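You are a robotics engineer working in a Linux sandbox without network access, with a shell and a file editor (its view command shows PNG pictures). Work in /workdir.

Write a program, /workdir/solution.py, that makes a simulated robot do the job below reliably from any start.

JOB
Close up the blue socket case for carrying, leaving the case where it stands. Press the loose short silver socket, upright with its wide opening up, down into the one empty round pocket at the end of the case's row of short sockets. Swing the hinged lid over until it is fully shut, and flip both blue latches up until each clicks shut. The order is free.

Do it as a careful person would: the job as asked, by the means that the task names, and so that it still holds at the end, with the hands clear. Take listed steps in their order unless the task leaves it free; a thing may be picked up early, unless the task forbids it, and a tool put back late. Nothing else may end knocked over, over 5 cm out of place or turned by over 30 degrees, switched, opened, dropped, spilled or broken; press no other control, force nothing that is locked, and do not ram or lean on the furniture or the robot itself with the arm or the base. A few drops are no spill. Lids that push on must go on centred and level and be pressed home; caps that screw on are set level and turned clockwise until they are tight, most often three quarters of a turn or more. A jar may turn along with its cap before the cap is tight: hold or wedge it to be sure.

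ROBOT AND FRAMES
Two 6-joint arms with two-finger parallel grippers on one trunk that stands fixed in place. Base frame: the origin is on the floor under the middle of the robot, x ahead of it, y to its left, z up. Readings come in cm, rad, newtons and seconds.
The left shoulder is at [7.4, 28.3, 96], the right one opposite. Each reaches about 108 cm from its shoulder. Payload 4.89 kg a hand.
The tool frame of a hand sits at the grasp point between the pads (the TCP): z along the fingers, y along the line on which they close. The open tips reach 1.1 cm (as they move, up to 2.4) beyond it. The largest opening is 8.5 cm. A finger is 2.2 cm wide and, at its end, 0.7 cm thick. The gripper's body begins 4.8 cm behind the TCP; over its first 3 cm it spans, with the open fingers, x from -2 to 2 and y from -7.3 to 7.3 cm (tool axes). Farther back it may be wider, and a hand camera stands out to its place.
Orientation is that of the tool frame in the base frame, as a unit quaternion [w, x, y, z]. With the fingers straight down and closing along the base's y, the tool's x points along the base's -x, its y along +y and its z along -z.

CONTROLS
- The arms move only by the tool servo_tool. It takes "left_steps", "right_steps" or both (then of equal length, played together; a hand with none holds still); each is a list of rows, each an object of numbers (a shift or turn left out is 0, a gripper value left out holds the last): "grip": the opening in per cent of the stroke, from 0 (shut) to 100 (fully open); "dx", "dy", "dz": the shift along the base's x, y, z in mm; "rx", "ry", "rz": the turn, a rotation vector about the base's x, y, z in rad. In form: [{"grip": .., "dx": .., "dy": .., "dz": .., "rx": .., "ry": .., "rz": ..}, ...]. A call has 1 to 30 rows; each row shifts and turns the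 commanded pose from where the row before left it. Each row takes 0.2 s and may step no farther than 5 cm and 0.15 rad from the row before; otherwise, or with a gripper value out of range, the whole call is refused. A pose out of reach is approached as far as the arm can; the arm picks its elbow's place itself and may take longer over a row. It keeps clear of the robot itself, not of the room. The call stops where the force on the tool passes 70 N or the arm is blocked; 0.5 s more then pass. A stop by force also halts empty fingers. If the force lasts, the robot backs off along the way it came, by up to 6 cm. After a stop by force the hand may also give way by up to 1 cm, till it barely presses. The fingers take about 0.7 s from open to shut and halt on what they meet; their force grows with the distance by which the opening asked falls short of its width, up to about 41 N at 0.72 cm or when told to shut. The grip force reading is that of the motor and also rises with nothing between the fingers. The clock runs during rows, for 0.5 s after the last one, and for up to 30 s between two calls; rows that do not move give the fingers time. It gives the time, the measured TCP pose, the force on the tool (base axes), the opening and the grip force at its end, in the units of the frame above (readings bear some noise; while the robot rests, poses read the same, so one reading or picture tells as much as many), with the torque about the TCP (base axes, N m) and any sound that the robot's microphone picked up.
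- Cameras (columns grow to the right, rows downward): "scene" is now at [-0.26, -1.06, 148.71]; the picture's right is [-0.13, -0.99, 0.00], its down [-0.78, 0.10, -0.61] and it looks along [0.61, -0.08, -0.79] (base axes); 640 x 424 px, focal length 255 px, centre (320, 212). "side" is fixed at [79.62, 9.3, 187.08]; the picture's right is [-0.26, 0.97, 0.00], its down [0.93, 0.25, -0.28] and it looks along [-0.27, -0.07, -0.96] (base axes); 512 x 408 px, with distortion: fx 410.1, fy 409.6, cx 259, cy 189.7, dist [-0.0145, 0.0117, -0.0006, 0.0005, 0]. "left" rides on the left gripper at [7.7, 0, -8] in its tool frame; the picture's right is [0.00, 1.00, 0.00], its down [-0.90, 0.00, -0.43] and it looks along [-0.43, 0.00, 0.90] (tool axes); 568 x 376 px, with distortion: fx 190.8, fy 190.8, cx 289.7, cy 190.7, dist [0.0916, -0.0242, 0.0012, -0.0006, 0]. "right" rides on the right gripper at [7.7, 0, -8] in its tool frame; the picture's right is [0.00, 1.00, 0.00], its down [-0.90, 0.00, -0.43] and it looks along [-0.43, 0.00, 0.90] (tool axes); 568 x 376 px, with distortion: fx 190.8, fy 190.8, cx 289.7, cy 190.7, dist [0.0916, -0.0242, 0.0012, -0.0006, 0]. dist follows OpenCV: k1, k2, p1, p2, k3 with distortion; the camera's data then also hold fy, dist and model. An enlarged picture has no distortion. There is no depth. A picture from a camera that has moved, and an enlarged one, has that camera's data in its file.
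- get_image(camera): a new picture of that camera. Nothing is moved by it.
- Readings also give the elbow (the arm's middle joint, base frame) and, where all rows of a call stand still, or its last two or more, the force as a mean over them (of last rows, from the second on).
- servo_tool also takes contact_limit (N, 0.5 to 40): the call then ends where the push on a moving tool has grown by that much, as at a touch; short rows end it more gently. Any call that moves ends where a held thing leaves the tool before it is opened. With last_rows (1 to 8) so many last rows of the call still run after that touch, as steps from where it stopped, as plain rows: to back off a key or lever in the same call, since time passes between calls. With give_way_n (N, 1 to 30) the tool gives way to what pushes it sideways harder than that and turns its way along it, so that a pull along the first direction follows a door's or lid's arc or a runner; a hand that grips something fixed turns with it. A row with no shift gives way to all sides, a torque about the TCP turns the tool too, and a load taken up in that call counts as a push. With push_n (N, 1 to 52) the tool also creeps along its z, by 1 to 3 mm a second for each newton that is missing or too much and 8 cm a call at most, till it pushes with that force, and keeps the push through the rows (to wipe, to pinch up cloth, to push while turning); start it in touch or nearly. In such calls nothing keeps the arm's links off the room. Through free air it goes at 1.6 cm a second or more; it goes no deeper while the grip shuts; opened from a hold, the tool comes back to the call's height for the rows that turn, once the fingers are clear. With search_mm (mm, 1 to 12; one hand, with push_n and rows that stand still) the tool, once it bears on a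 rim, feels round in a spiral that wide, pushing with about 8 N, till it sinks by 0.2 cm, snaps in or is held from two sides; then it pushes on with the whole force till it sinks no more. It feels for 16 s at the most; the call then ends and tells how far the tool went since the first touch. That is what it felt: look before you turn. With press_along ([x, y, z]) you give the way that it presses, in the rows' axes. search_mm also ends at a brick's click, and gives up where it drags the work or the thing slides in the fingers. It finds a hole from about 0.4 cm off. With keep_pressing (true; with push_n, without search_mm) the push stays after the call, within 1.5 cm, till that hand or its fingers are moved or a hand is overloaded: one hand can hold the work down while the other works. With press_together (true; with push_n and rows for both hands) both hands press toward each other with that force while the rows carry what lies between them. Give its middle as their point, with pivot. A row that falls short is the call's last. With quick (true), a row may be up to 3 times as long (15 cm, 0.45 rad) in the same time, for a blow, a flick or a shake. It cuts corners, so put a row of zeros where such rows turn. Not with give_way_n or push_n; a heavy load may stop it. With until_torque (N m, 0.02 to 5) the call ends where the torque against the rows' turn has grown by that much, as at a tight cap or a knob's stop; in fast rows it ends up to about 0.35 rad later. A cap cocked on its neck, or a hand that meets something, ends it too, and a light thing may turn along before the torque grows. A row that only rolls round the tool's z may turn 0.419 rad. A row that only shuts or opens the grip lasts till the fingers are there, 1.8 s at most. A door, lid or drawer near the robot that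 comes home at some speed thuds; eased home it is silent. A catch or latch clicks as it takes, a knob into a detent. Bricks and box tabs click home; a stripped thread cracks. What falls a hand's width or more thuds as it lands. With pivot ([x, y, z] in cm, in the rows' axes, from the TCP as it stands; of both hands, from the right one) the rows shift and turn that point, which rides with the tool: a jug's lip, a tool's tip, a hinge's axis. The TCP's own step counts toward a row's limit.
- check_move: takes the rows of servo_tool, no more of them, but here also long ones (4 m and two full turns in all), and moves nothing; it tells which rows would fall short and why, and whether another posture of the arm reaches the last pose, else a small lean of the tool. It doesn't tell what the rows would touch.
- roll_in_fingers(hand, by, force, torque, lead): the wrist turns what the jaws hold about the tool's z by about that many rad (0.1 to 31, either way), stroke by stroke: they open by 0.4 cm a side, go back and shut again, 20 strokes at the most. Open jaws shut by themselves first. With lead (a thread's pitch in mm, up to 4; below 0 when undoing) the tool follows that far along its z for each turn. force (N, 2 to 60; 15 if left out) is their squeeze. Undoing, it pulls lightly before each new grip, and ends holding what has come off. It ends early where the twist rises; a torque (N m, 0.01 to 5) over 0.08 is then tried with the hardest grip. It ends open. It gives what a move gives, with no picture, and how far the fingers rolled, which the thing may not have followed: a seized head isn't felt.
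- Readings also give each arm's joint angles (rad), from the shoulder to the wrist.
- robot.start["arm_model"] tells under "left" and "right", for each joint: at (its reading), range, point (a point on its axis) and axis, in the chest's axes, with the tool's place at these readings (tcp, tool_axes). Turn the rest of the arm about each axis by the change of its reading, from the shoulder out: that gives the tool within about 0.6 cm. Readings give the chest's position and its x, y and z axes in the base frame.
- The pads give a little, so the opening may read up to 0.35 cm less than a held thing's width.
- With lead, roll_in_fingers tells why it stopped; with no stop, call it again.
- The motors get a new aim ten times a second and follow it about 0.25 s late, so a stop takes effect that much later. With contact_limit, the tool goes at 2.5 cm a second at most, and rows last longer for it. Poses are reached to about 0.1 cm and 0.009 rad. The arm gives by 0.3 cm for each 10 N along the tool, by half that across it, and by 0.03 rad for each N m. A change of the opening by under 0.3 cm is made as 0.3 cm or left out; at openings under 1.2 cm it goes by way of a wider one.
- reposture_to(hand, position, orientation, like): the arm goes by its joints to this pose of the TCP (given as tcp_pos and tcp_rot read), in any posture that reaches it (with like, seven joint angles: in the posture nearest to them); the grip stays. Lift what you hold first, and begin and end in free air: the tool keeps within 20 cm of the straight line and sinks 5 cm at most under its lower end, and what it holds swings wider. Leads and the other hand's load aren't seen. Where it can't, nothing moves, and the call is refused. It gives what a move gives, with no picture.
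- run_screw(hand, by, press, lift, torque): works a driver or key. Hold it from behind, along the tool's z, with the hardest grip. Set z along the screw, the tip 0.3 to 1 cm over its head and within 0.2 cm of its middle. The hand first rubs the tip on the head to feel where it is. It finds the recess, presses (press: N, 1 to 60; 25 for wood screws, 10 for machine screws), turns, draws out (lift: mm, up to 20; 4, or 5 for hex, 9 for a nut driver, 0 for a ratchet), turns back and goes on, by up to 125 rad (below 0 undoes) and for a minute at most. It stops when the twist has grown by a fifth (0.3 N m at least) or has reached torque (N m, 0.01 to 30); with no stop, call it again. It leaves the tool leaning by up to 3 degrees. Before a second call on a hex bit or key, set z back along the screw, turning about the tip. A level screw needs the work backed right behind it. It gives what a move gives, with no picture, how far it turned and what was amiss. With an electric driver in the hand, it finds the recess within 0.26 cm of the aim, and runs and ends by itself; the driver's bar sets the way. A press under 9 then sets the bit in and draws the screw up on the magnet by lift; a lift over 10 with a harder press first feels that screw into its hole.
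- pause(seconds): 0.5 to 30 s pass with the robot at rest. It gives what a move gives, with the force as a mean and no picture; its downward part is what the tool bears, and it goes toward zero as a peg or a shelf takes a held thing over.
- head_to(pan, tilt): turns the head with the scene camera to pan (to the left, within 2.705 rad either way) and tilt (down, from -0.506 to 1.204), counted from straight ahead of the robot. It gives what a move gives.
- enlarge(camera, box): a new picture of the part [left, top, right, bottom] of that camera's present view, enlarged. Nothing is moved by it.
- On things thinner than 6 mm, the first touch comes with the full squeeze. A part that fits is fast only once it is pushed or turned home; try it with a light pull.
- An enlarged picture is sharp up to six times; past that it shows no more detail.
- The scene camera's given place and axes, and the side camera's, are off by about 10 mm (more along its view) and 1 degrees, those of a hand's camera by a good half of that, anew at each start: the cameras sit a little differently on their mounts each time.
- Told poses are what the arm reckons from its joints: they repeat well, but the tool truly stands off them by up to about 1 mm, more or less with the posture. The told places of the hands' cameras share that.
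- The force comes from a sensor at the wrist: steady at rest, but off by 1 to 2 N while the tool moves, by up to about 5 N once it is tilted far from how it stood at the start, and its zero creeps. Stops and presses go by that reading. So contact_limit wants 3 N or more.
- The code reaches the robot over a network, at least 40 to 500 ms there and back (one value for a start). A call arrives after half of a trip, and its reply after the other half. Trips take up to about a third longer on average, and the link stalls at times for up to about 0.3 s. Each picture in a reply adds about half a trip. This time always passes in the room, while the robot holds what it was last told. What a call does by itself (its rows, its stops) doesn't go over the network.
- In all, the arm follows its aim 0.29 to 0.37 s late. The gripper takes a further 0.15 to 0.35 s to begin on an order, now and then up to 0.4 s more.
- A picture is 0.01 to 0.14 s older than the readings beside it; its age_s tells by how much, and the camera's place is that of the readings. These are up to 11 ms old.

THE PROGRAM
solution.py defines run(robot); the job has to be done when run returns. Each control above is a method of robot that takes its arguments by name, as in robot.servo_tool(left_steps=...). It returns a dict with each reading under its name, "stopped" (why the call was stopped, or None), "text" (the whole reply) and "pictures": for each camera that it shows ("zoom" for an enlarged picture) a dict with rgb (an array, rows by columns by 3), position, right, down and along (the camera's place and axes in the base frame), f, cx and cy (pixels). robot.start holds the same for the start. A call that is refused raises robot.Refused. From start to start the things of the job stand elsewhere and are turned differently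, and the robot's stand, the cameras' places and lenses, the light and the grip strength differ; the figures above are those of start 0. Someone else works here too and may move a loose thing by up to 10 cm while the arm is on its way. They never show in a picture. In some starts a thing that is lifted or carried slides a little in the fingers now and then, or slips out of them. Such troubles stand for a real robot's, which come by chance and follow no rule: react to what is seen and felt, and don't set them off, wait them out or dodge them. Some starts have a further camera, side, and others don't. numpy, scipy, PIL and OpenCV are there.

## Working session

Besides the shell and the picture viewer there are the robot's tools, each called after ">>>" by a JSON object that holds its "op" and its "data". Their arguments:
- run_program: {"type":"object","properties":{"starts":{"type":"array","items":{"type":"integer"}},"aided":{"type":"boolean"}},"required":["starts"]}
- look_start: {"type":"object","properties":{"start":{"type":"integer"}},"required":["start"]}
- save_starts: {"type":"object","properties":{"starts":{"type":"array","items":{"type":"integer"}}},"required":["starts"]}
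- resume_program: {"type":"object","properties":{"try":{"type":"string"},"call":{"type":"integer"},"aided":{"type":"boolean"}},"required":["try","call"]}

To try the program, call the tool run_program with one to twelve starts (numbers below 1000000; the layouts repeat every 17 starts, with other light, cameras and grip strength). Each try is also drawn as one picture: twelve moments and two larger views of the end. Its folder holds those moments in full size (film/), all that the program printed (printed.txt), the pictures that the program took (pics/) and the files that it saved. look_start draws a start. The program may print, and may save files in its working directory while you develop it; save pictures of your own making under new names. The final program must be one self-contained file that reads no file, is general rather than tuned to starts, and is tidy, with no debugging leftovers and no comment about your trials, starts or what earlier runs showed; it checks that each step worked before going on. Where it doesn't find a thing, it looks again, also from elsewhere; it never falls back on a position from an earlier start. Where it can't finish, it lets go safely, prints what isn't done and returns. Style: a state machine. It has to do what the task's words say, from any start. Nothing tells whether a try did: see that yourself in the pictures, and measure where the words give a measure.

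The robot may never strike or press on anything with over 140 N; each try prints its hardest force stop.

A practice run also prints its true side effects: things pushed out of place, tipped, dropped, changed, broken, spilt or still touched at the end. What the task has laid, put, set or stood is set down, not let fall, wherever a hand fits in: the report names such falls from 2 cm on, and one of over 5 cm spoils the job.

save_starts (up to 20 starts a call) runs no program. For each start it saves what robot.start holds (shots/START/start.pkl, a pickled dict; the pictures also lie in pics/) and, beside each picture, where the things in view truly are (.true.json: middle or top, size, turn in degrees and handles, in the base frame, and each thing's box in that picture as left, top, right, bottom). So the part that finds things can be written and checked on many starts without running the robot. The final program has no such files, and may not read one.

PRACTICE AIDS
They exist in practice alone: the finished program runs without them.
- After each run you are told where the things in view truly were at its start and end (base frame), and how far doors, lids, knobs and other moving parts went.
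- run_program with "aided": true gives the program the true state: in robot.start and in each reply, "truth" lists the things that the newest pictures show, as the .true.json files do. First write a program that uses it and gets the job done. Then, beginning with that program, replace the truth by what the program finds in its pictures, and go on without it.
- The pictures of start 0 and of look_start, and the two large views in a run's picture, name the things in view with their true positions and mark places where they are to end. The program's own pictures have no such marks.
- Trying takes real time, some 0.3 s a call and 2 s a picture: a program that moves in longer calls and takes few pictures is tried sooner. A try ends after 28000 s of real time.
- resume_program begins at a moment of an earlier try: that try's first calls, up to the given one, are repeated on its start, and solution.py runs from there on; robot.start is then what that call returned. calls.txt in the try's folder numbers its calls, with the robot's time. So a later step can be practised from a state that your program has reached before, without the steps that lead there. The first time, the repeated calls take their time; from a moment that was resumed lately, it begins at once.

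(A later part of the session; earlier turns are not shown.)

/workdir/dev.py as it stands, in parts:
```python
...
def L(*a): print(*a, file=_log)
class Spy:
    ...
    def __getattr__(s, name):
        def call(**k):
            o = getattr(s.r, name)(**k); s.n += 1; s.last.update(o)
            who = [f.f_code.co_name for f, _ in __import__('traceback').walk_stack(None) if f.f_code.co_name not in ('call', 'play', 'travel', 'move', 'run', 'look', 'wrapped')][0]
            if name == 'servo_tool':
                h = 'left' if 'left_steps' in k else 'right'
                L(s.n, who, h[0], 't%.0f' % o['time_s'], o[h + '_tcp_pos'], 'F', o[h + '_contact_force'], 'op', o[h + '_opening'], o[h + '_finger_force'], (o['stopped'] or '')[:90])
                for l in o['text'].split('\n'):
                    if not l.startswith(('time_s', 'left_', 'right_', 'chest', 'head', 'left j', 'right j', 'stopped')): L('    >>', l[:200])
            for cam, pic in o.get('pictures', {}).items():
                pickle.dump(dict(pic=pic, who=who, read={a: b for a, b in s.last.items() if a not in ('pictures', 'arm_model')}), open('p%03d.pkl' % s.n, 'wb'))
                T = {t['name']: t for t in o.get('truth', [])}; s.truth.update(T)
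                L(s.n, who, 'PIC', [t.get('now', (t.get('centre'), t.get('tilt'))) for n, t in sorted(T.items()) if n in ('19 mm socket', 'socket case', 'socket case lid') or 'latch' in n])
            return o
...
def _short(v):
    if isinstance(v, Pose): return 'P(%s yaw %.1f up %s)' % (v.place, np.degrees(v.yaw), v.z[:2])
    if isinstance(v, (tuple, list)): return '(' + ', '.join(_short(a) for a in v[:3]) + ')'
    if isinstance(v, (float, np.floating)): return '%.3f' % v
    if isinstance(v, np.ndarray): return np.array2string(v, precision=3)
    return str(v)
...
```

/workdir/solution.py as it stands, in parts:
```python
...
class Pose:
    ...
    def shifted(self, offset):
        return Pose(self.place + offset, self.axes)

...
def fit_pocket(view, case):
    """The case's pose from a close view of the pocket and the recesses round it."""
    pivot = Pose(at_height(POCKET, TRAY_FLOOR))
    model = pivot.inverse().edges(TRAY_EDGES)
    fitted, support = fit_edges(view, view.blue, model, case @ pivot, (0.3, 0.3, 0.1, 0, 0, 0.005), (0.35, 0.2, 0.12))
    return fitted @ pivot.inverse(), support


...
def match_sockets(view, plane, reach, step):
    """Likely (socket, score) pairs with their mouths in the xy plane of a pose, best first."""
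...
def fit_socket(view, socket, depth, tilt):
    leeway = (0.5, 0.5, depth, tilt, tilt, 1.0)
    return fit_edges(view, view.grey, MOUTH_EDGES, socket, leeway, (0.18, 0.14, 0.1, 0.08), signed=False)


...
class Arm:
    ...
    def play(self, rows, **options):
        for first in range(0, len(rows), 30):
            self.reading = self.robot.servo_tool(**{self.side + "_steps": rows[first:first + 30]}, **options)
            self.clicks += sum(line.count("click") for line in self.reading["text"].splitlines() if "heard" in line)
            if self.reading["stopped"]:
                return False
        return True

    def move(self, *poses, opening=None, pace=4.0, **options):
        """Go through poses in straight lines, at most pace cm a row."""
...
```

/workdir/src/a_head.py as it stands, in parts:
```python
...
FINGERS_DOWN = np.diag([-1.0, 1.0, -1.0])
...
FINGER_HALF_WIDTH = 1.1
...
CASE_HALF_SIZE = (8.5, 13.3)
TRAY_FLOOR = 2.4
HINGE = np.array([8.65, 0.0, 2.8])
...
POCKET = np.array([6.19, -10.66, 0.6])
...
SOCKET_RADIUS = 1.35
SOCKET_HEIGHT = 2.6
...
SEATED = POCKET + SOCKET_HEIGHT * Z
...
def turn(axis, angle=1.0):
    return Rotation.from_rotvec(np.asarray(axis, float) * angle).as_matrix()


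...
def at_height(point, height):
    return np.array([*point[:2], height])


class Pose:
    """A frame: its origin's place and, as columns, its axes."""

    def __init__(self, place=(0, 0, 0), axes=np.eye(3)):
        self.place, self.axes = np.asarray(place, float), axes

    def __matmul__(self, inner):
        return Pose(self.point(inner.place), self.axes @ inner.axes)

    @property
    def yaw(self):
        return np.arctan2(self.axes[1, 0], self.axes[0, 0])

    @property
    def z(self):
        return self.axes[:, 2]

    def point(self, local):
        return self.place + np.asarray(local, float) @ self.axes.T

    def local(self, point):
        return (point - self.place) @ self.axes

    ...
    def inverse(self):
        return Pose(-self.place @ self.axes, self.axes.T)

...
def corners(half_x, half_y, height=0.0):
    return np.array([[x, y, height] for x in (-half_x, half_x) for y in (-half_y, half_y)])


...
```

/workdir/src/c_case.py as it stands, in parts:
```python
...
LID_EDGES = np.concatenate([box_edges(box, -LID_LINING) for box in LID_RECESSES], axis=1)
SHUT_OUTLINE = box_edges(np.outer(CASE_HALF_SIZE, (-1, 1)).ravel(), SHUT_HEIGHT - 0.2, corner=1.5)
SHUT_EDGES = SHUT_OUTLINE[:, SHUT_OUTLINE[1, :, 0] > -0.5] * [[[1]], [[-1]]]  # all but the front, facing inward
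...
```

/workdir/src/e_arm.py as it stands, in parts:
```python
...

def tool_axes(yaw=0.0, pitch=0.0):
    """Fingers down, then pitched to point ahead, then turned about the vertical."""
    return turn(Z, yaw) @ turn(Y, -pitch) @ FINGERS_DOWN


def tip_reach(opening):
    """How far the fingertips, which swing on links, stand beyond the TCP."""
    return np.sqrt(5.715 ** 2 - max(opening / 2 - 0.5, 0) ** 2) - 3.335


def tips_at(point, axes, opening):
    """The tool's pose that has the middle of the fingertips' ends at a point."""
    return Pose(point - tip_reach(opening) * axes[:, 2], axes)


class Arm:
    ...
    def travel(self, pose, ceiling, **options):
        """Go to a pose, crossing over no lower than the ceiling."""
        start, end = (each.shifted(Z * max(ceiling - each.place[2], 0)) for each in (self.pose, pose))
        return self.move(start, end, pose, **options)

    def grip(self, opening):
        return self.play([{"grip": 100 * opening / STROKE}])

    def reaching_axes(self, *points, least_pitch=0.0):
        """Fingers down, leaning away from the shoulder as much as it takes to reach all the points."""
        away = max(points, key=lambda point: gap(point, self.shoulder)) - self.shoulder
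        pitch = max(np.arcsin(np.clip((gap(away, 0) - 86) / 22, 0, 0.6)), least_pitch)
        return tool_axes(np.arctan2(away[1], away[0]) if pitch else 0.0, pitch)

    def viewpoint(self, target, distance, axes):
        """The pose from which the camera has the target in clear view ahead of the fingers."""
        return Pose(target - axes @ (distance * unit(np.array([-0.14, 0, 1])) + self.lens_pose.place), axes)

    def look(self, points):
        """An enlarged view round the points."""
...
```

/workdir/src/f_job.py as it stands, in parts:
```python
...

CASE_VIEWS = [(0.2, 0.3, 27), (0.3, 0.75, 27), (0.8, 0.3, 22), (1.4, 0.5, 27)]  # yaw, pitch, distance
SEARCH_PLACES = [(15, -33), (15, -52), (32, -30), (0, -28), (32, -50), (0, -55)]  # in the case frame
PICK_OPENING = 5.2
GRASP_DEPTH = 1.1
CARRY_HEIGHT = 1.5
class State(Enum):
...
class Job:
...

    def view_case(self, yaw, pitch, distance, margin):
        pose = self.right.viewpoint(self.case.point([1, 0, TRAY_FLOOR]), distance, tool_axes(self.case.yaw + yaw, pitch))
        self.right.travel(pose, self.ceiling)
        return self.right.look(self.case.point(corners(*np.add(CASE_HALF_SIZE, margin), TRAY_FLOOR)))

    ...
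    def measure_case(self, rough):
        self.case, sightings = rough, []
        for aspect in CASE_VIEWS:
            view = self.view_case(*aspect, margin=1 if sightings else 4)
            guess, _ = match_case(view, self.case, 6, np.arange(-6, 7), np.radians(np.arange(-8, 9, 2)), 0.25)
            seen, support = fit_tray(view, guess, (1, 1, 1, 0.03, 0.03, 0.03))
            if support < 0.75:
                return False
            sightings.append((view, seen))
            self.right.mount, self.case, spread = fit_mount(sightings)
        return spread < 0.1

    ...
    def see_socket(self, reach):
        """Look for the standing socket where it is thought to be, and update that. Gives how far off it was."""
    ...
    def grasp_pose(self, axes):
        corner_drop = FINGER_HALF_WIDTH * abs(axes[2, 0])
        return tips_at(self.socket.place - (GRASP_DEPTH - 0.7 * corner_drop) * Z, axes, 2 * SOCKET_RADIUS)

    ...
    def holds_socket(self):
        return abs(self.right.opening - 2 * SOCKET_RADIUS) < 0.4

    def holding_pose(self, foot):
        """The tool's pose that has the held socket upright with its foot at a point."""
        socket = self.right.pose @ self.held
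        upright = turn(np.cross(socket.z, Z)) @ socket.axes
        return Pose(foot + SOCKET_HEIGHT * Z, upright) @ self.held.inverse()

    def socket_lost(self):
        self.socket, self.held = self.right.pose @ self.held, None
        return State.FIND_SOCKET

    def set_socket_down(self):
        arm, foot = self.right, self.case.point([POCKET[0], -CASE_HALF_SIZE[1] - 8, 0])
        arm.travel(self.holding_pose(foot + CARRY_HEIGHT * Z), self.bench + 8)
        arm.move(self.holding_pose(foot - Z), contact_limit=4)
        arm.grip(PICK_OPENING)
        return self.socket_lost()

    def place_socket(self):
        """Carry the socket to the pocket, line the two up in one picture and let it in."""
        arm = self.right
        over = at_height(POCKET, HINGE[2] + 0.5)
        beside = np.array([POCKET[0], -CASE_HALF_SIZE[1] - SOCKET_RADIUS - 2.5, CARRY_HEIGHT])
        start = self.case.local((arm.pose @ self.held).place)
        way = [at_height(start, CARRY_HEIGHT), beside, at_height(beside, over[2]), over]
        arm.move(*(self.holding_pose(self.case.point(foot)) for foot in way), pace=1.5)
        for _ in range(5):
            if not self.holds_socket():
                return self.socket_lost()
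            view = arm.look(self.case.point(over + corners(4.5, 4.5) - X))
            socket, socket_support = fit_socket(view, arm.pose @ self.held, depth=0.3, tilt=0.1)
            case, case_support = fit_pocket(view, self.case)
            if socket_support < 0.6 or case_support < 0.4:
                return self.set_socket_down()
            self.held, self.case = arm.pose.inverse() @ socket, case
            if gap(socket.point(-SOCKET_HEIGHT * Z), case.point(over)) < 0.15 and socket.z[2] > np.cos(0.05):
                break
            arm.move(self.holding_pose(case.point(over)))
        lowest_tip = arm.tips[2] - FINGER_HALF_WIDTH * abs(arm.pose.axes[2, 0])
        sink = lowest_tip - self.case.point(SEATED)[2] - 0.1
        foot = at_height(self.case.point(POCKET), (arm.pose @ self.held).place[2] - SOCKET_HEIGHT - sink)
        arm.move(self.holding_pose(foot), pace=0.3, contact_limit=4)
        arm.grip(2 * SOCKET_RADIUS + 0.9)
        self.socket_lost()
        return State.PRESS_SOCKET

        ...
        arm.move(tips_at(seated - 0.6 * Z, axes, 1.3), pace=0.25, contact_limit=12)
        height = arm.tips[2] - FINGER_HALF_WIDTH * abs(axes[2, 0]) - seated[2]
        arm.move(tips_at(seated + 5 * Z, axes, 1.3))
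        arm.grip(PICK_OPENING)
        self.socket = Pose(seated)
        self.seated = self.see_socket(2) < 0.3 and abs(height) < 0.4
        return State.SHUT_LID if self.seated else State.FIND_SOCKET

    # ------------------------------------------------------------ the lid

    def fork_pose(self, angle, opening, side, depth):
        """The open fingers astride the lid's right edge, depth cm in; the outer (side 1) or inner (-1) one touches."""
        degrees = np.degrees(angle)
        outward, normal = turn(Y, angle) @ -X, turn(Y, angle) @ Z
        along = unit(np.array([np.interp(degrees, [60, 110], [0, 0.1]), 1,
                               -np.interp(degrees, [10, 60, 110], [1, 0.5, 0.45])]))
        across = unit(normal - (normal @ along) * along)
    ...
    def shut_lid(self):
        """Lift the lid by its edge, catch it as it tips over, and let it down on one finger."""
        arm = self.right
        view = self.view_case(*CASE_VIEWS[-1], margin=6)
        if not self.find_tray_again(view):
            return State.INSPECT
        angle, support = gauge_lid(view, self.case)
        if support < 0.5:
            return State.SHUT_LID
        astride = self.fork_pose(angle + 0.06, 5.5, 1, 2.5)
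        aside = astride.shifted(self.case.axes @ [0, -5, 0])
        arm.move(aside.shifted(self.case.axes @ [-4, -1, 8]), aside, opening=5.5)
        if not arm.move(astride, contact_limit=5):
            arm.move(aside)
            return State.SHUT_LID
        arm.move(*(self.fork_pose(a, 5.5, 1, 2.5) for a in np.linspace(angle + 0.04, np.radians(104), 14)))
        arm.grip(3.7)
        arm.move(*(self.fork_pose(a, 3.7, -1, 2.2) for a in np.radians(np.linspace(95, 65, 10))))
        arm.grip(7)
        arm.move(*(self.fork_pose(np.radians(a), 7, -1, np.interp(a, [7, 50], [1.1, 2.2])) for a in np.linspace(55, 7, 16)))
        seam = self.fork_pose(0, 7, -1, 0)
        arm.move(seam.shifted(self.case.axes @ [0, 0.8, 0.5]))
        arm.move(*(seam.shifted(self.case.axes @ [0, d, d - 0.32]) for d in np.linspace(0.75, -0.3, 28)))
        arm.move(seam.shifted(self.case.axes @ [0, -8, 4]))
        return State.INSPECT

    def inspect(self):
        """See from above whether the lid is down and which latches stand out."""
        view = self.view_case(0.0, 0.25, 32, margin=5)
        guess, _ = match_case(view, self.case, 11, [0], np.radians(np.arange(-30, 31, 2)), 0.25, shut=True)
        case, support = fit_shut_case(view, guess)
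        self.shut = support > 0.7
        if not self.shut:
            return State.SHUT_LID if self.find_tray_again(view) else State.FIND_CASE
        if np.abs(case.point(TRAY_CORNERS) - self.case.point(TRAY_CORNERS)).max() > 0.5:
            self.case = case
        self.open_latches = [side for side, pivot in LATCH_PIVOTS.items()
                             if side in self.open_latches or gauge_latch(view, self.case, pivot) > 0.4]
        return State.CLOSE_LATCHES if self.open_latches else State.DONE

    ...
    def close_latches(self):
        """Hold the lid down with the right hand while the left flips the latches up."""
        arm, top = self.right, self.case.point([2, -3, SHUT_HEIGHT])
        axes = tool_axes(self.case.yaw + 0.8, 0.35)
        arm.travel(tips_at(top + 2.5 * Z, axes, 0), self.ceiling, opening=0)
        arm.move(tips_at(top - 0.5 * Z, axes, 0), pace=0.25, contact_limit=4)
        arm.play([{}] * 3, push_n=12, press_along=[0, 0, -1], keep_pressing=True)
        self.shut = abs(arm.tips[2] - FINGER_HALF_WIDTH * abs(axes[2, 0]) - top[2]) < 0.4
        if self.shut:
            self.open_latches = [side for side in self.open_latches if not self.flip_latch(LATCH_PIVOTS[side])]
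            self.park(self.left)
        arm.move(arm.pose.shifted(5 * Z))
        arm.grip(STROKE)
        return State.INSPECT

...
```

```bash
cd /workdir && sed -i 's/SHUT_HEIGHT - 0.2, corner/SHUT_HEIGHT - 0.4, corner/' src/c_case.py && cat > x1.py <<'E'
def dev_main(job, spy):
    arm=job.right; arm.play([{}]); P=arm.pose; top=P.shifted([0,0,-.4])
    for d in ([.1,0],[-.1,0],[0,.1],[0,-.1],[.2,0],[-.2,0],[0,.2],[0,-.2],[.3,0],[-.3,0],[0,.3],[0,-.3],[.45,0],[0,-.45]):
        L('offset',d); arm.move(top.shifted([*d,0])); arm.move(top.shifted([*d,-1.0]),pace=.3,contact_limit=4); arm.move(top.shifted([*d,0]))
    spy.get_image(camera='right')
    arm.move(top.shifted([.3,-.2,0])); arm.move(top.shifted([.3,-.2,-1]),pace=.3,contact_limit=4)
    arm.play([{}]*3,push_n=6,search_mm=5,press_along=[0,0,-1]); spy.get_image(camera='right')
E
cat src/*.py dev.py x1.py > solution.py; head -30 runs/016_start0/calls.txt | tail -8 | cut -c1-100
```

```text
23 35.9 s servo_tool
24 36.0 s enlarge
25 37.0 s servo_tool
26 37.0 s enlarge
27 38.8 s servo_tool
28 40.1 s servo_tool
29 41.0 s servo_tool
30 42.6 s servo_tool
```

>>> {"op": "resume_program", "data": {"try": "016_start0", "call": 25, "aided": true}}

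```text
start 0: the program ran to its end; ended at 93 s after 51 calls; force stops 0; side effects: socket is still touched; socket is still touched; picture: runs/017_start0/film.png
truly, at the start (base frame, cm): 19 mm socket middle [73.7, -32.2, 79.3], turned -90.0 degrees; 19 mm socket pocket top [70.6, 2.4, 78.6], turned -47.0 degrees; socket case lid middle [81.3, 13.2, 84.0], turned to 147.7 degrees (shut 0.0, open 181.0); left case latch middle [53.4, 22.0, 79.4], turned to 80.8 degrees (shut 0.0, open 85.0); right case latch middle [53.5, 4.0, 79.4], turned to 80.8 degrees (shut 0.0, open 85.0)
truly, at the end (base frame, cm): 19 mm socket middle [70.7, 2.4, 80.6], turned -90.0 degrees; 19 mm socket pocket top [70.8, 2.4, 78.6], turned -47.0 degrees; socket case lid middle [81.4, 13.3, 84.0], turned to 147.6 degrees (shut 0.0, open 181.0); left case latch middle [53.4, 21.9, 79.4], turned to 80.9 degrees (shut 0.0, open 85.0); right case latch middle [53.7, 3.9, 79.4], turned to 80.9 degrees (shut 0.0, open 85.0); 17 mm socket middle [70.8, 5.8, 79.9], turned -89.0 degrees; universal joint middle [65.6, 2.0, 79.7], turned -89.0 degrees; 15 mm deep socket middle [65.6, 4.4, 79.8], turned -89.0 degrees; 14 mm socket middle [70.7, 8.9, 79.9], turned -89.0 degrees; 14 mm deep socket middle [65.6, 6.8, 79.7], turned -89.0 degrees; 13 mm deep socket middle [65.6, 9.5, 79.7], turned -90.0 degrees; 13 mm socket middle [70.7, 11.7, 79.9], turned -89.0 degrees; 12 mm deep socket middle [65.6, 11.8, 79.7], turned -89.0 degrees; 12 mm socket middle [70.6, 14.4, 79.9], turned -89.0 degrees; socket case middle [64.3, 13.1, 79.3], turned -89.0 degrees; 11 mm deep socket middle [65.5, 14.3, 79.7], turned -88.0 degrees
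truly, parts that move: socket case lid turns from 0 (shut) to 181 (open) degrees: 147.7 at the start, 147.6 to 147.7 on the way, 147.6 at the end; left case latch turns from 0 (shut) to 85 (open) degrees: 80.8 at the start, 80.8 to 80.9 on the way, 80.9 at the end; right case latch turns from 0 (shut) to 85 (open) degrees: 80.8 at the start, 80.8 to 80.9 on the way, 80.9 at the end; fourth gear turns from 0 (shut) to 360 (open) degrees: 0.5 at the start, 0.5 to 0.5 on the way, 0.5 at the end; synchro sleeve slides from -5 (shut) to 5 (open) mm: 0.1 at the start, 0.1 to 0.1 on the way, 0.1 at the end; third gear turns from 0 (shut) to 360 (open) degrees: 0.3 at the start, 0.3 to 0.3 on the way, 0.3 at the end
```

```bash
cd /workdir && awk '/offset/{printf "%s  ",$0; n=0; next} {n++; if(n==2||NR>56) print substr($0,1,130)}' runs/017_start0/log.txt
```

```text
offset [0.1, 0]  3 dev_main r t41 [70.64, 2.43, 84.01] F [0.1, 0.3, 1.1] op 2.72 40.8 stopped in row 4 (right hand): the force on the tool changed 
offset [-0.1, 0]  6 dev_main r t44 [70.43, 2.42, 83.43] F [0.5, 0.1, -0.7] op 2.72 40.8 
offset [0, 0.1]  9 dev_main r t47 [70.57, 2.49, 83.49] F [0.3, -0.2, -0.3] op 2.72 40.7 
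offset [0, -0.1]  12 dev_main r t51 [70.49, 2.26, 83.36] F [-0.4, 0.2, -0.1] op 2.72 40.8 
offset [0.2, 0]  15 dev_main r t54 [70.74, 2.45, 84.01] F [0.2, 0.0, 0.7] op 2.72 40.8 stopped in row 4 (right hand): the force on the tool changed
offset [-0.2, 0]  18 dev_main r t57 [70.33, 2.44, 83.39] F [0.3, 0.2, -0.5] op 2.72 40.7 
offset [0, 0.2]  21 dev_main r t60 [70.6, 2.65, 84.01] F [0.2, -0.3, 0.5] op 2.72 40.7 stopped in row 4 (right hand): the force on the tool changed
offset [0, -0.2]  24 dev_main r t64 [70.55, 2.2, 84.02] F [0.7, 0.4, 1.1] op 2.72 40.7 stopped in row 4 (right hand): the force on the tool changed 
offset [0.3, 0]  27 dev_main r t67 [70.85, 2.39, 84.02] F [0.2, -0.1, 0.5] op 2.72 40.5 stopped in row 4 (right hand): the force on the tool change
offset [-0.3, 0]  30 dev_main r t70 [70.24, 2.4, 83.43] F [0.8, 0.0, -0.6] op 2.72 40.9 
offset [0, 0.3]  33 dev_main r t73 [70.55, 2.71, 84.04] F [0.5, -0.1, 0.7] op 2.72 40.7 stopped in row 4 (right hand): the force on the tool change
offset [0, -0.3]  36 dev_main r t76 [70.53, 2.14, 84.03] F [0.2, 0.2, 0.2] op 2.72 41.4 stopped in row 4 (right hand): the force on the tool changed
offset [0.45, 0]  39 dev_main r t79 [70.93, 2.34, 84.01] F [-0.5, 0.2, 0.7] op 2.72 41.1 stopped in row 4 (right hand): the force on the tool change
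offset [0, -0.45]  42 dev_main r t83 [70.56, 2.01, 84.02] F [1.1, 0.6, -0.1] op 2.72 40.7 stopped in row 4 (right hand): the force on the tool change
43 dev_main r t84 [70.45, 1.89, 84.38] F [0.3, -0.6, -1.1] op 2.72 40.3 
44 <module> PIC [([70.7, 1.9, 82.0], 1), 80.8, 80.8, ([64.2, 13.1, 79.3], 0), 147.7]
45 dev_main r t84 [70.89, 2.22, 84.48] F [0.1, -0.1, -0.4] op 2.72 41.0 
46 dev_main r t86 [70.88, 2.23, 84.01] F [-0.1, 0.1, 0.7] op 2.72 40.2 stopped in row 4 (right hand): the force on the tool change
47 <module> r t93 [70.46, 2.41, 82.98] F [-0.2, 0.1, 0.8] op 2.72 40.9 stopped in row 3 (right hand): it sank and bears again, or 
    >> the right tool went since the first touch: [-0.42, 0.18, -1.03]
48 <module> PIC [([70.7, 2.4, 80.6], 1), 80.9, 80.9, ([64.3, 13.1, 79.3], 0), 147.6]
```

```bash
cd /workdir && python3 - <<'E'
def sub(p,a,b):
    s=open(p).read(); assert a in s,(p,a); open(p,'w').write(s.replace(a,b))
sub('src/a_head.py','TRAY_FLOOR = 2.4','TRAY_FLOOR = 2.33')
sub('src/e_arm.py','''def tool_axes(yaw=0.0, pitch=0.0):
    """Fingers down, then pitched to point ahead, then turned about the vertical."""
    return turn(Z, yaw) @ turn(Y, -pitch) @ FINGERS_DOWN''','''def tool_axes(yaw=0.0, pitch=0.0, roll=0.0):
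    """Fingers down, then pitched to point ahead, rolled to point left and turned about the vertical."""
    return turn(Z, yaw) @ turn(X, roll) @ turn(Y, -pitch) @ FINGERS_DOWN''')
sub('src/e_arm.py','''    @property
    def tips(self):
        return self.pose.point(tip_reach(self.opening) * Z)
''','''    @property
    def tip_height(self):
        """The height of the fingertips' lowest corner."""
        return self.pose.point(tip_reach(self.opening) * Z)[2] - corner_drop(self.pose.axes)
''')
sub('src/e_arm.py','''def tips_at(''','''def corner_drop(axes):
    """How far a pitched fingertip's lower corner lies under its middle."""
    return FINGER_HALF_WIDTH * abs(axes[2, 0])


def tips_at(''')
p='src/f_job.py'
sub(p,"CASE_VIEWS = [(0.2, 0.3, 27), (0.3, 0.75, 27), (0.8, 0.3, 22), (1.4, 0.5, 27)]  # yaw, pitch, distance","CASE_ASPECTS = [(0.2, 0.3, 0), (0.3, 0.75, 0), (1.4, 0.15, -0.6), (0, 0.2, 0.6)]  # yaw, pitch, roll")
sub(p,'''    def view_case(self, yaw, pitch, distance, margin):
        pose = self.right.viewpoint(self.case.point([1, 0, TRAY_FLOOR]), distance, tool_axes(self.case.yaw + yaw, pitch))
        self.right.travel(pose, self.ceiling)
''','''    def view_case(self, aspect, distance, margin):
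        axes = self.case.axes @ tool_axes(*aspect)
        self.right.travel(self.right.viewpoint(self.case.point([1, 0, TRAY_FLOOR]), distance, axes), self.ceiling)
''')
sub(p,'''        for aspect in CASE_VIEWS:
            view = self.view_case(*aspect, margin=1 if sightings else 4)''','''        for aspect in CASE_ASPECTS:
            view = self.view_case(aspect, 27, margin=1 if sightings else 4)''')
sub(p,"self.view_case(*CASE_VIEWS[-1], margin=6)","self.view_case((1.4, 0.5), 27, margin=6)")
sub(p,"self.view_case(0.0, 0.25, 32, margin=5)","self.view_case((0.1, 0.27), 31, margin=5)")
sub(p,'''        corner_drop = FINGER_HALF_WIDTH * abs(axes[2, 0])
        return tips_at(self.socket.place - (GRASP_DEPTH - 0.7 * corner_drop) * Z''','''        return tips_at(self.socket.place - (GRASP_DEPTH - 0.7 * corner_drop(axes)) * Z''')
s=open(p).read(); i=s.index('    def place_socket'); j=s.index('    # ------------------------------------------------------------ the lid')
s=s[:i]+'''    def see_held_socket(self, view):
        """Check the socket's seat in the fingers, and take over a new one if it has slid."""
        expected = self.right.pose @ self.held
        guesses = [expected] + [guess for guess, _ in match_sockets(view, expected, 1.5, 0.06)[:1]]
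        socket, support = max((fit_socket(view, guess, 0.5, 0.2) for guess in guesses), key=lambda fit: fit[1])
        slid = np.linalg.norm(socket.place - expected.place) > 0.2 or socket.z @ expected.z < np.cos(0.07)
        if slid and support > 0.7:
            self.held = self.right.pose.inverse() @ socket
        return support > 0.7

    def place_socket(self):
        """Carry the socket to the pocket, line the two up in one picture and let it in."""
        arm = self.right
        over = at_height(POCKET, HINGE[2] + 0.4)
        beside = np.array([POCKET[0], -CASE_HALF_SIZE[1] - SOCKET_RADIUS - 2.5, CARRY_HEIGHT])
        start = self.case.local((arm.pose @ self.held).place)
        way = [at_height(start, CARRY_HEIGHT), beside, at_height(beside, over[2]), over]
        arm.move(*(self.holding_pose(self.case.point(foot)) for foot in way), pace=1.5)
        if not self.holds_socket():
            return self.socket_lost()
        view = arm.look(self.case.point(over + corners(4.5, 4.5) - X))
        case, support = fit_pocket(view, self.case)
        if not self.see_held_socket(view) or support < 0.4:
            return self.set_socket_down()
        lined_up = self.holding_pose(at_height(case.point(POCKET), self.bench + TRAY_FLOOR + 0.4))
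        arm.move(lined_up)
        sink = arm.tip_height - self.case.point(SEATED)[2] - 0.15
        release = self.holding_pose(at_height(case.point(POCKET), (arm.pose @ self.held).place[2] - SOCKET_HEIGHT - sink))
        if not arm.move(release, pace=0.3, contact_limit=4) and self.holds_socket():
            arm.play([{}] * 3, push_n=6, search_mm=5, press_along=[0, 0, -1])
            if arm.pose.place[2] > release.place[2] + 0.2 and self.holds_socket():
                return self.set_socket_down()
            arm.move(Pose(at_height(arm.pose.place, release.place[2]), release.axes))
        arm.grip(2 * SOCKET_RADIUS + 0.9)
        self.socket_lost()
        return State.PRESS_SOCKET

    def press_socket(self):
        """Press on the socket's rim with the fingertips, then check its height and see that it stands in the pocket."""
        arm, seated = self.right, self.case.point(SEATED)
        axes = arm.reaching_axes(seated)
        arm.move(arm.pose.shifted(2 * Z), tips_at(seated + 2.5 * Z, axes, 1.3))
        arm.grip(1.3)
        arm.move(tips_at(seated - 0.6 * Z, axes, 1.3), pace=0.25, contact_limit=12)
        height = arm.tip_height - seated[2]
        arm.move(tips_at(seated + 5 * Z, axes, 1.3))
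        arm.grip(PICK_OPENING)
        self.socket = Pose(seated)
        self.seated = self.see_socket(2) < 0.4 and abs(height) < 0.4
        if not self.seated:
            return State.FIND_SOCKET
        self.case = self.case.shifted(height * Z)
        return State.SHUT_LID

'''+s[j:]
s=s.replace("abs(arm.tips[2] - FINGER_HALF_WIDTH * abs(axes[2, 0]) - top[2]) < 0.4","abs(arm.tip_height - top[2]) < 0.4")
open(p,'w').write(s)
sub('dev.py',"'wrapped')]","'wrapped', '<module>')]")
sub('dev.py',"who = [f.f_code.co_name for f, _ in __import__('traceback').walk_stack(None)","who = [f.f_code.co_name for f, _ in __import__('traceback').walk_stack(sys._getframe())")
sub('dev.py',"for a in v[:3])","for a in v[:3 if isinstance(v, tuple) else 1])")
E
cat src/*.py dev.py > solution.py
```

```text
(no output)
```

>>> {"op": "run_program", "data": {"starts": [16], "aided": true}}

```text
start 16: the program ran to its end; ended at 148 s after 71 calls; force stops 0; side effects: none; picture: runs/018_start16/film.png
truly, at the start (base frame, cm): 19 mm socket middle [90.4, -12.1, 79.3], turned -77.0 degrees; 19 mm socket pocket top [80.6, 7.4, 78.6], turned -47.0 degrees; socket case lid middle [91.3, 18.2, 84.0], turned to 147.7 degrees (shut 0.0, open 181.0); left case latch middle [63.4, 27.0, 79.4], turned to 80.8 degrees (shut 0.0, open 85.0); right case latch middle [63.5, 9.0, 79.4], turned to 80.8 degrees (shut 0.0, open 85.0)
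truly, at the end (base frame, cm): 19 mm socket middle [80.6, 7.5, 79.9], turned -82.0 degrees; 19 mm socket pocket top [80.6, 7.5, 78.6], turned -47.0 degrees; socket case lid middle [74.2, 18.1, 82.6], turned to -0.0 degrees (shut 0.0, open 181.0); left case latch middle [65.1, 27.1, 81.1], turned to 0.0 degrees (shut 0.0, open 85.0); right case latch middle [65.3, 9.1, 81.1], turned to 0.0 degrees (shut 0.0, open 85.0)
truly, parts that move: socket case lid turns from 0 (shut) to 181 (open) degrees: 147.7 at the start, -0 to 147.7 on the way, -0 at the end; left case latch turns from 0 (shut) to 85 (open) degrees: 80.8 at the start, 0 to 81 on the way, 0 at the end; right case latch turns from 0 (shut) to 85 (open) degrees: 80.8 at the start, 0 to 80.9 on the way, 0 at the end
The socket is seated and the case is latched.
```

```bash
cd /workdir && cut -c1-140 runs/018_start16/log.txt | grep -v -E 'match_|view_case|measure_case|fit_tray' 
```

```text
## find_case
1 park l t2 [40.03, 41.93, 118.0] F [0.2, 0.6, 0.2] op 8.52 0.0 
2 park r t4 [39.97, -42.01, 117.98] F [-0.1, 0.1, 0.4] op 8.52 0.1 
4 find_case PIC [([90.4, -12.1, 79.3], 0), 80.8, 80.8, 147.7]
   = fit_mount ([-0.    -0.     0.     0.009 -0.004 -0.004], P([75.48 18.16 77.41] yaw 0.5 up [0. 0.]), 0.015) 0.0s
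   = fit_mount ([-0.029 -0.281 -1.326  0.009 -0.004 -0.004], P([74.4  17.91 78.21] yaw 0.5 up [0. 0.]), 0.011) 0.0s
   = fit_mount ([ 0.257 -0.409 -1.311  0.009 -0.005 -0.003], P([74.27 18.15 78.11] yaw 0.4 up [0. 0.]), 0.014) 0.0s
   = fit_mount ([ 0.242 -0.424 -1.322  0.008 -0.004 -0.004], P([74.27 18.16 78.11] yaw 0.5 up [0. 0.]), 0.015) 0.0s
## find_socket
13 find_socket r t27 [85.3, -16.0, 102.54] F [0.7, 1.1, -1.6] op 8.52 0.0 
14 find_socket PIC [([90.4, -12.1, 79.3], 0), 80.8, 80.8, 147.7]
## pick_socket
15 pick_socket r t30 [89.16, -12.54, 87.89] F [0.0, 0.2, -0.6] op 5.24 0.1 
16 see_socket PIC [([90.4, -12.1, 79.3], 0), 80.8, 80.8, 147.7]
   = fit_socket (P([ 90.29 -12.13  80.71] yaw 12.0 up [0. 0.]), 0.952) 0.0s
17 pick_socket r t32 [89.62, -12.33, 84.44] F [0.3, 0.2, -0.8] op 5.2 0.1 
18 pick_socket r t33 [89.89, -12.36, 82.06] F [0.4, 0.1, -0.5] op 5.24 0.1 
19 see_socket PIC [([90.4, -12.1, 79.3], 0), 80.8, 80.8, 147.7]
   = fit_socket (P([ 90.18 -12.19  80.71] yaw 13.0 up [0. 0.]), 0.964) 0.0s
20 pick_socket r t35 [89.79, -12.27, 82.06] F [0.2, 0.3, -0.4] op 5.24 0.1 
21 grip r t37 [89.79, -12.25, 82.06] F [0.7, 0.1, 1.7] op 2.68 34.9 
22 see_socket PIC [([90.4, -12.0, 79.3], 0), 80.8, 80.8, 147.7]
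   = fit_socket (P([ 90.12 -12.13  80.71] yaw 12.3 up [0. 0.]), 0.798) 0.1s
## place_socket
23 place_socket r t42 [80.2, 7.51, 85.25] F [0.0, 0.3, -1.3] op 2.68 35.2 
24 place_socket PIC [([80.8, 7.7, 82.5], 0), 80.8, 80.8, ([74.2, 18.2, 79.3], 0), 147.7]
   = fit_pocket (P([74.33 18.02 77.96] yaw 0.5 up [0. 0.]), 0.879) 0.0s
   = fit_socket (P([80.74  7.67 83.71] yaw 12.3 up [ 0.   -0.01]), 0.937) 0.0s
   = fit_socket (P([80.74  7.67 83.71] yaw 12.3 up [ 0.   -0.01]), 0.937) 0.0s
25 place_socket r t44 [80.13, 7.16, 85.03] F [0.1, 0.4, -1.4] op 2.68 35.2 
26 place_socket r t46 [79.98, 7.26, 83.81] F [0.2, 0.0, -0.6] op 2.68 34.4 
27 grip r t47 [79.99, 7.25, 83.83] F [0.2, 0.2, -0.3] op 3.6 0.1 
## press_socket
28 press_socket r t49 [80.24, 7.36, 86.22] F [0.2, 0.7, -0.9] op 3.6 0.0 
29 grip r t50 [80.24, 7.39, 86.18] F [0.1, 0.5, -0.9] op 1.32 0.0 
30 press_socket r t54 [80.27, 7.37, 83.79] F [-0.6, 0.1, 0.7] op 1.32 0.1 stopped in row 13 (right hand): the force on the tool changed by a
31 press_socket r t55 [80.16, 7.27, 88.59] F [0.1, 0.6, -1.3] op 1.32 0.0 
32 grip r t57 [80.17, 7.27, 88.59] F [0.3, 0.4, -1.2] op 5.2 0.0 
33 see_socket PIC [([80.6, 7.5, 79.9], 0), 80.8, 80.8, ([74.2, 18.2, 79.3], 0), 147.7]
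   = fit_socket (P([80.51  7.38 81.31] yaw 8.7 up [0. 0.]), 0.964) 0.0s
## shut_lid
   = gauge_lid (2.576, 0.975) 0.0s
36 shut_lid r t65 [94.08, 1.62, 86.24] F [2.1, 2.8, -2.5] op 5.52 0.1 
37 shut_lid r t68 [94.19, 6.67, 86.25] F [2.1, 2.5, -2.3] op 5.52 0.0 
38 shut_lid r t71 [86.39, 5.89, 92.44] F [3.4, 2.5, -3.3] op 5.52 0.7 
39 grip r t73 [86.41, 5.87, 92.44] F [3.1, 2.2, -2.5] op 3.76 0.4 
40 shut_lid r t76 [79.57, 5.3, 92.93] F [1.8, 2.5, -3.0] op 3.72 0.4 
41 grip r t78 [79.57, 5.3, 92.9] F [1.5, 2.4, -3.1] op 7.04 0.1 
42 shut_lid r t82 [71.3, 6.89, 85.32] F [1.9, 1.0, -3.6] op 7.04 0.7 
43 shut_lid r t83 [70.63, 6.97, 85.11] F [2.7, -1.1, -3.7] op 7.08 1.7 
44 shut_lid r t90 [70.44, 5.94, 84.01] F [0.9, 2.4, -1.9] op 7.04 0.1 
    >> heard: thud
45 shut_lid r t92 [70.62, -1.75, 88.67] F [0.9, 2.7, -2.0] op 7.04 0.1 
## inspect
   = fit_shut_case (P([74.37 18.18 78.07] yaw 0.5 up [0. 0.]), 1.000) 0.0s
## close_latches
48 close_latches r t101 [75.72, 14.55, 88.42] F [0.3, 1.0, -1.0] op 0.0 24.7 
49 close_latches r t104 [75.72, 14.53, 86.26] F [0.8, 1.2, -0.7] op 0.0 25.2 stopped in row 13 (right hand): the force on the tool changed b
50 close_latches r t106 [75.72, 14.53, 86.25] F [-2.2, -0.6, 12.9] op 0.0 25.2 
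51 flip_latch l t110 [56.34, 9.07, 77.88] F [-1.8, -0.6, 1.2] op 0.0 28.5 
52 flip_latch l t114 [61.62, 8.98, 82.11] F [-2.0, -0.5, 0.7] op 0.0 24.5 
53 flip_latch l t115 [61.97, 9.08, 82.12] F [-2.3, -0.8, 1.0] op 0.0 26.3 
54 flip_latch l t116 [62.17, 9.11, 82.12] F [-1.5, -0.2, 1.1] op 0.0 28.3 
    >> heard: click
55 flip_latch l t118 [58.13, 9.02, 82.15] F [-1.6, -0.6, 1.4] op 0.0 28.7 
56 flip_latch l t120 [56.23, 27.04, 77.75] F [-1.5, -0.4, 1.1] op 0.0 28.0 
57 flip_latch l t125 [61.46, 27.0, 82.09] F [-2.4, -0.6, 0.8] op 0.0 28.0 
58 flip_latch l t126 [61.87, 27.09, 82.24] F [-1.9, -0.6, 1.0] op 0.0 28.5 
59 flip_latch l t127 [61.91, 27.11, 82.04] F [-2.2, -0.7, 1.1] op 0.0 24.9 
60 flip_latch l t128 [62.21, 26.99, 82.2] F [-1.6, -0.5, 1.0] op 0.0 28.4 
    >> heard: click
61 flip_latch l t129 [58.23, 27.0, 82.15] F [-1.5, -0.4, 1.1] op 0.0 28.7 
62 park l t133 [39.82, 41.96, 118.04] F [-0.6, -0.3, 0.4] op 0.0 27.4 
63 close_latches r t134 [75.78, 14.57, 90.37] F [0.7, 1.4, -1.7] op 0.0 25.1 
64 grip r t136 [75.77, 14.58, 90.41] F [-0.1, 1.2, -1.8] op 8.52 0.0 
## inspect
   = fit_shut_case (P([74.39 18.22 78.07] yaw 0.6 up [0. 0.]), 1.000) 0.0s
   = gauge_latch 0.046 0.0s
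   = gauge_latch 0.027 0.0s
67 park l t140 [40.18, 42.03, 117.91] F [-0.3, 0.1, 0.4] op 0.0 28.2 
68 park r t145 [39.98, -42.0, 118.04] F [-0.4, 0.1, -0.1] op 8.52 0.0 
```

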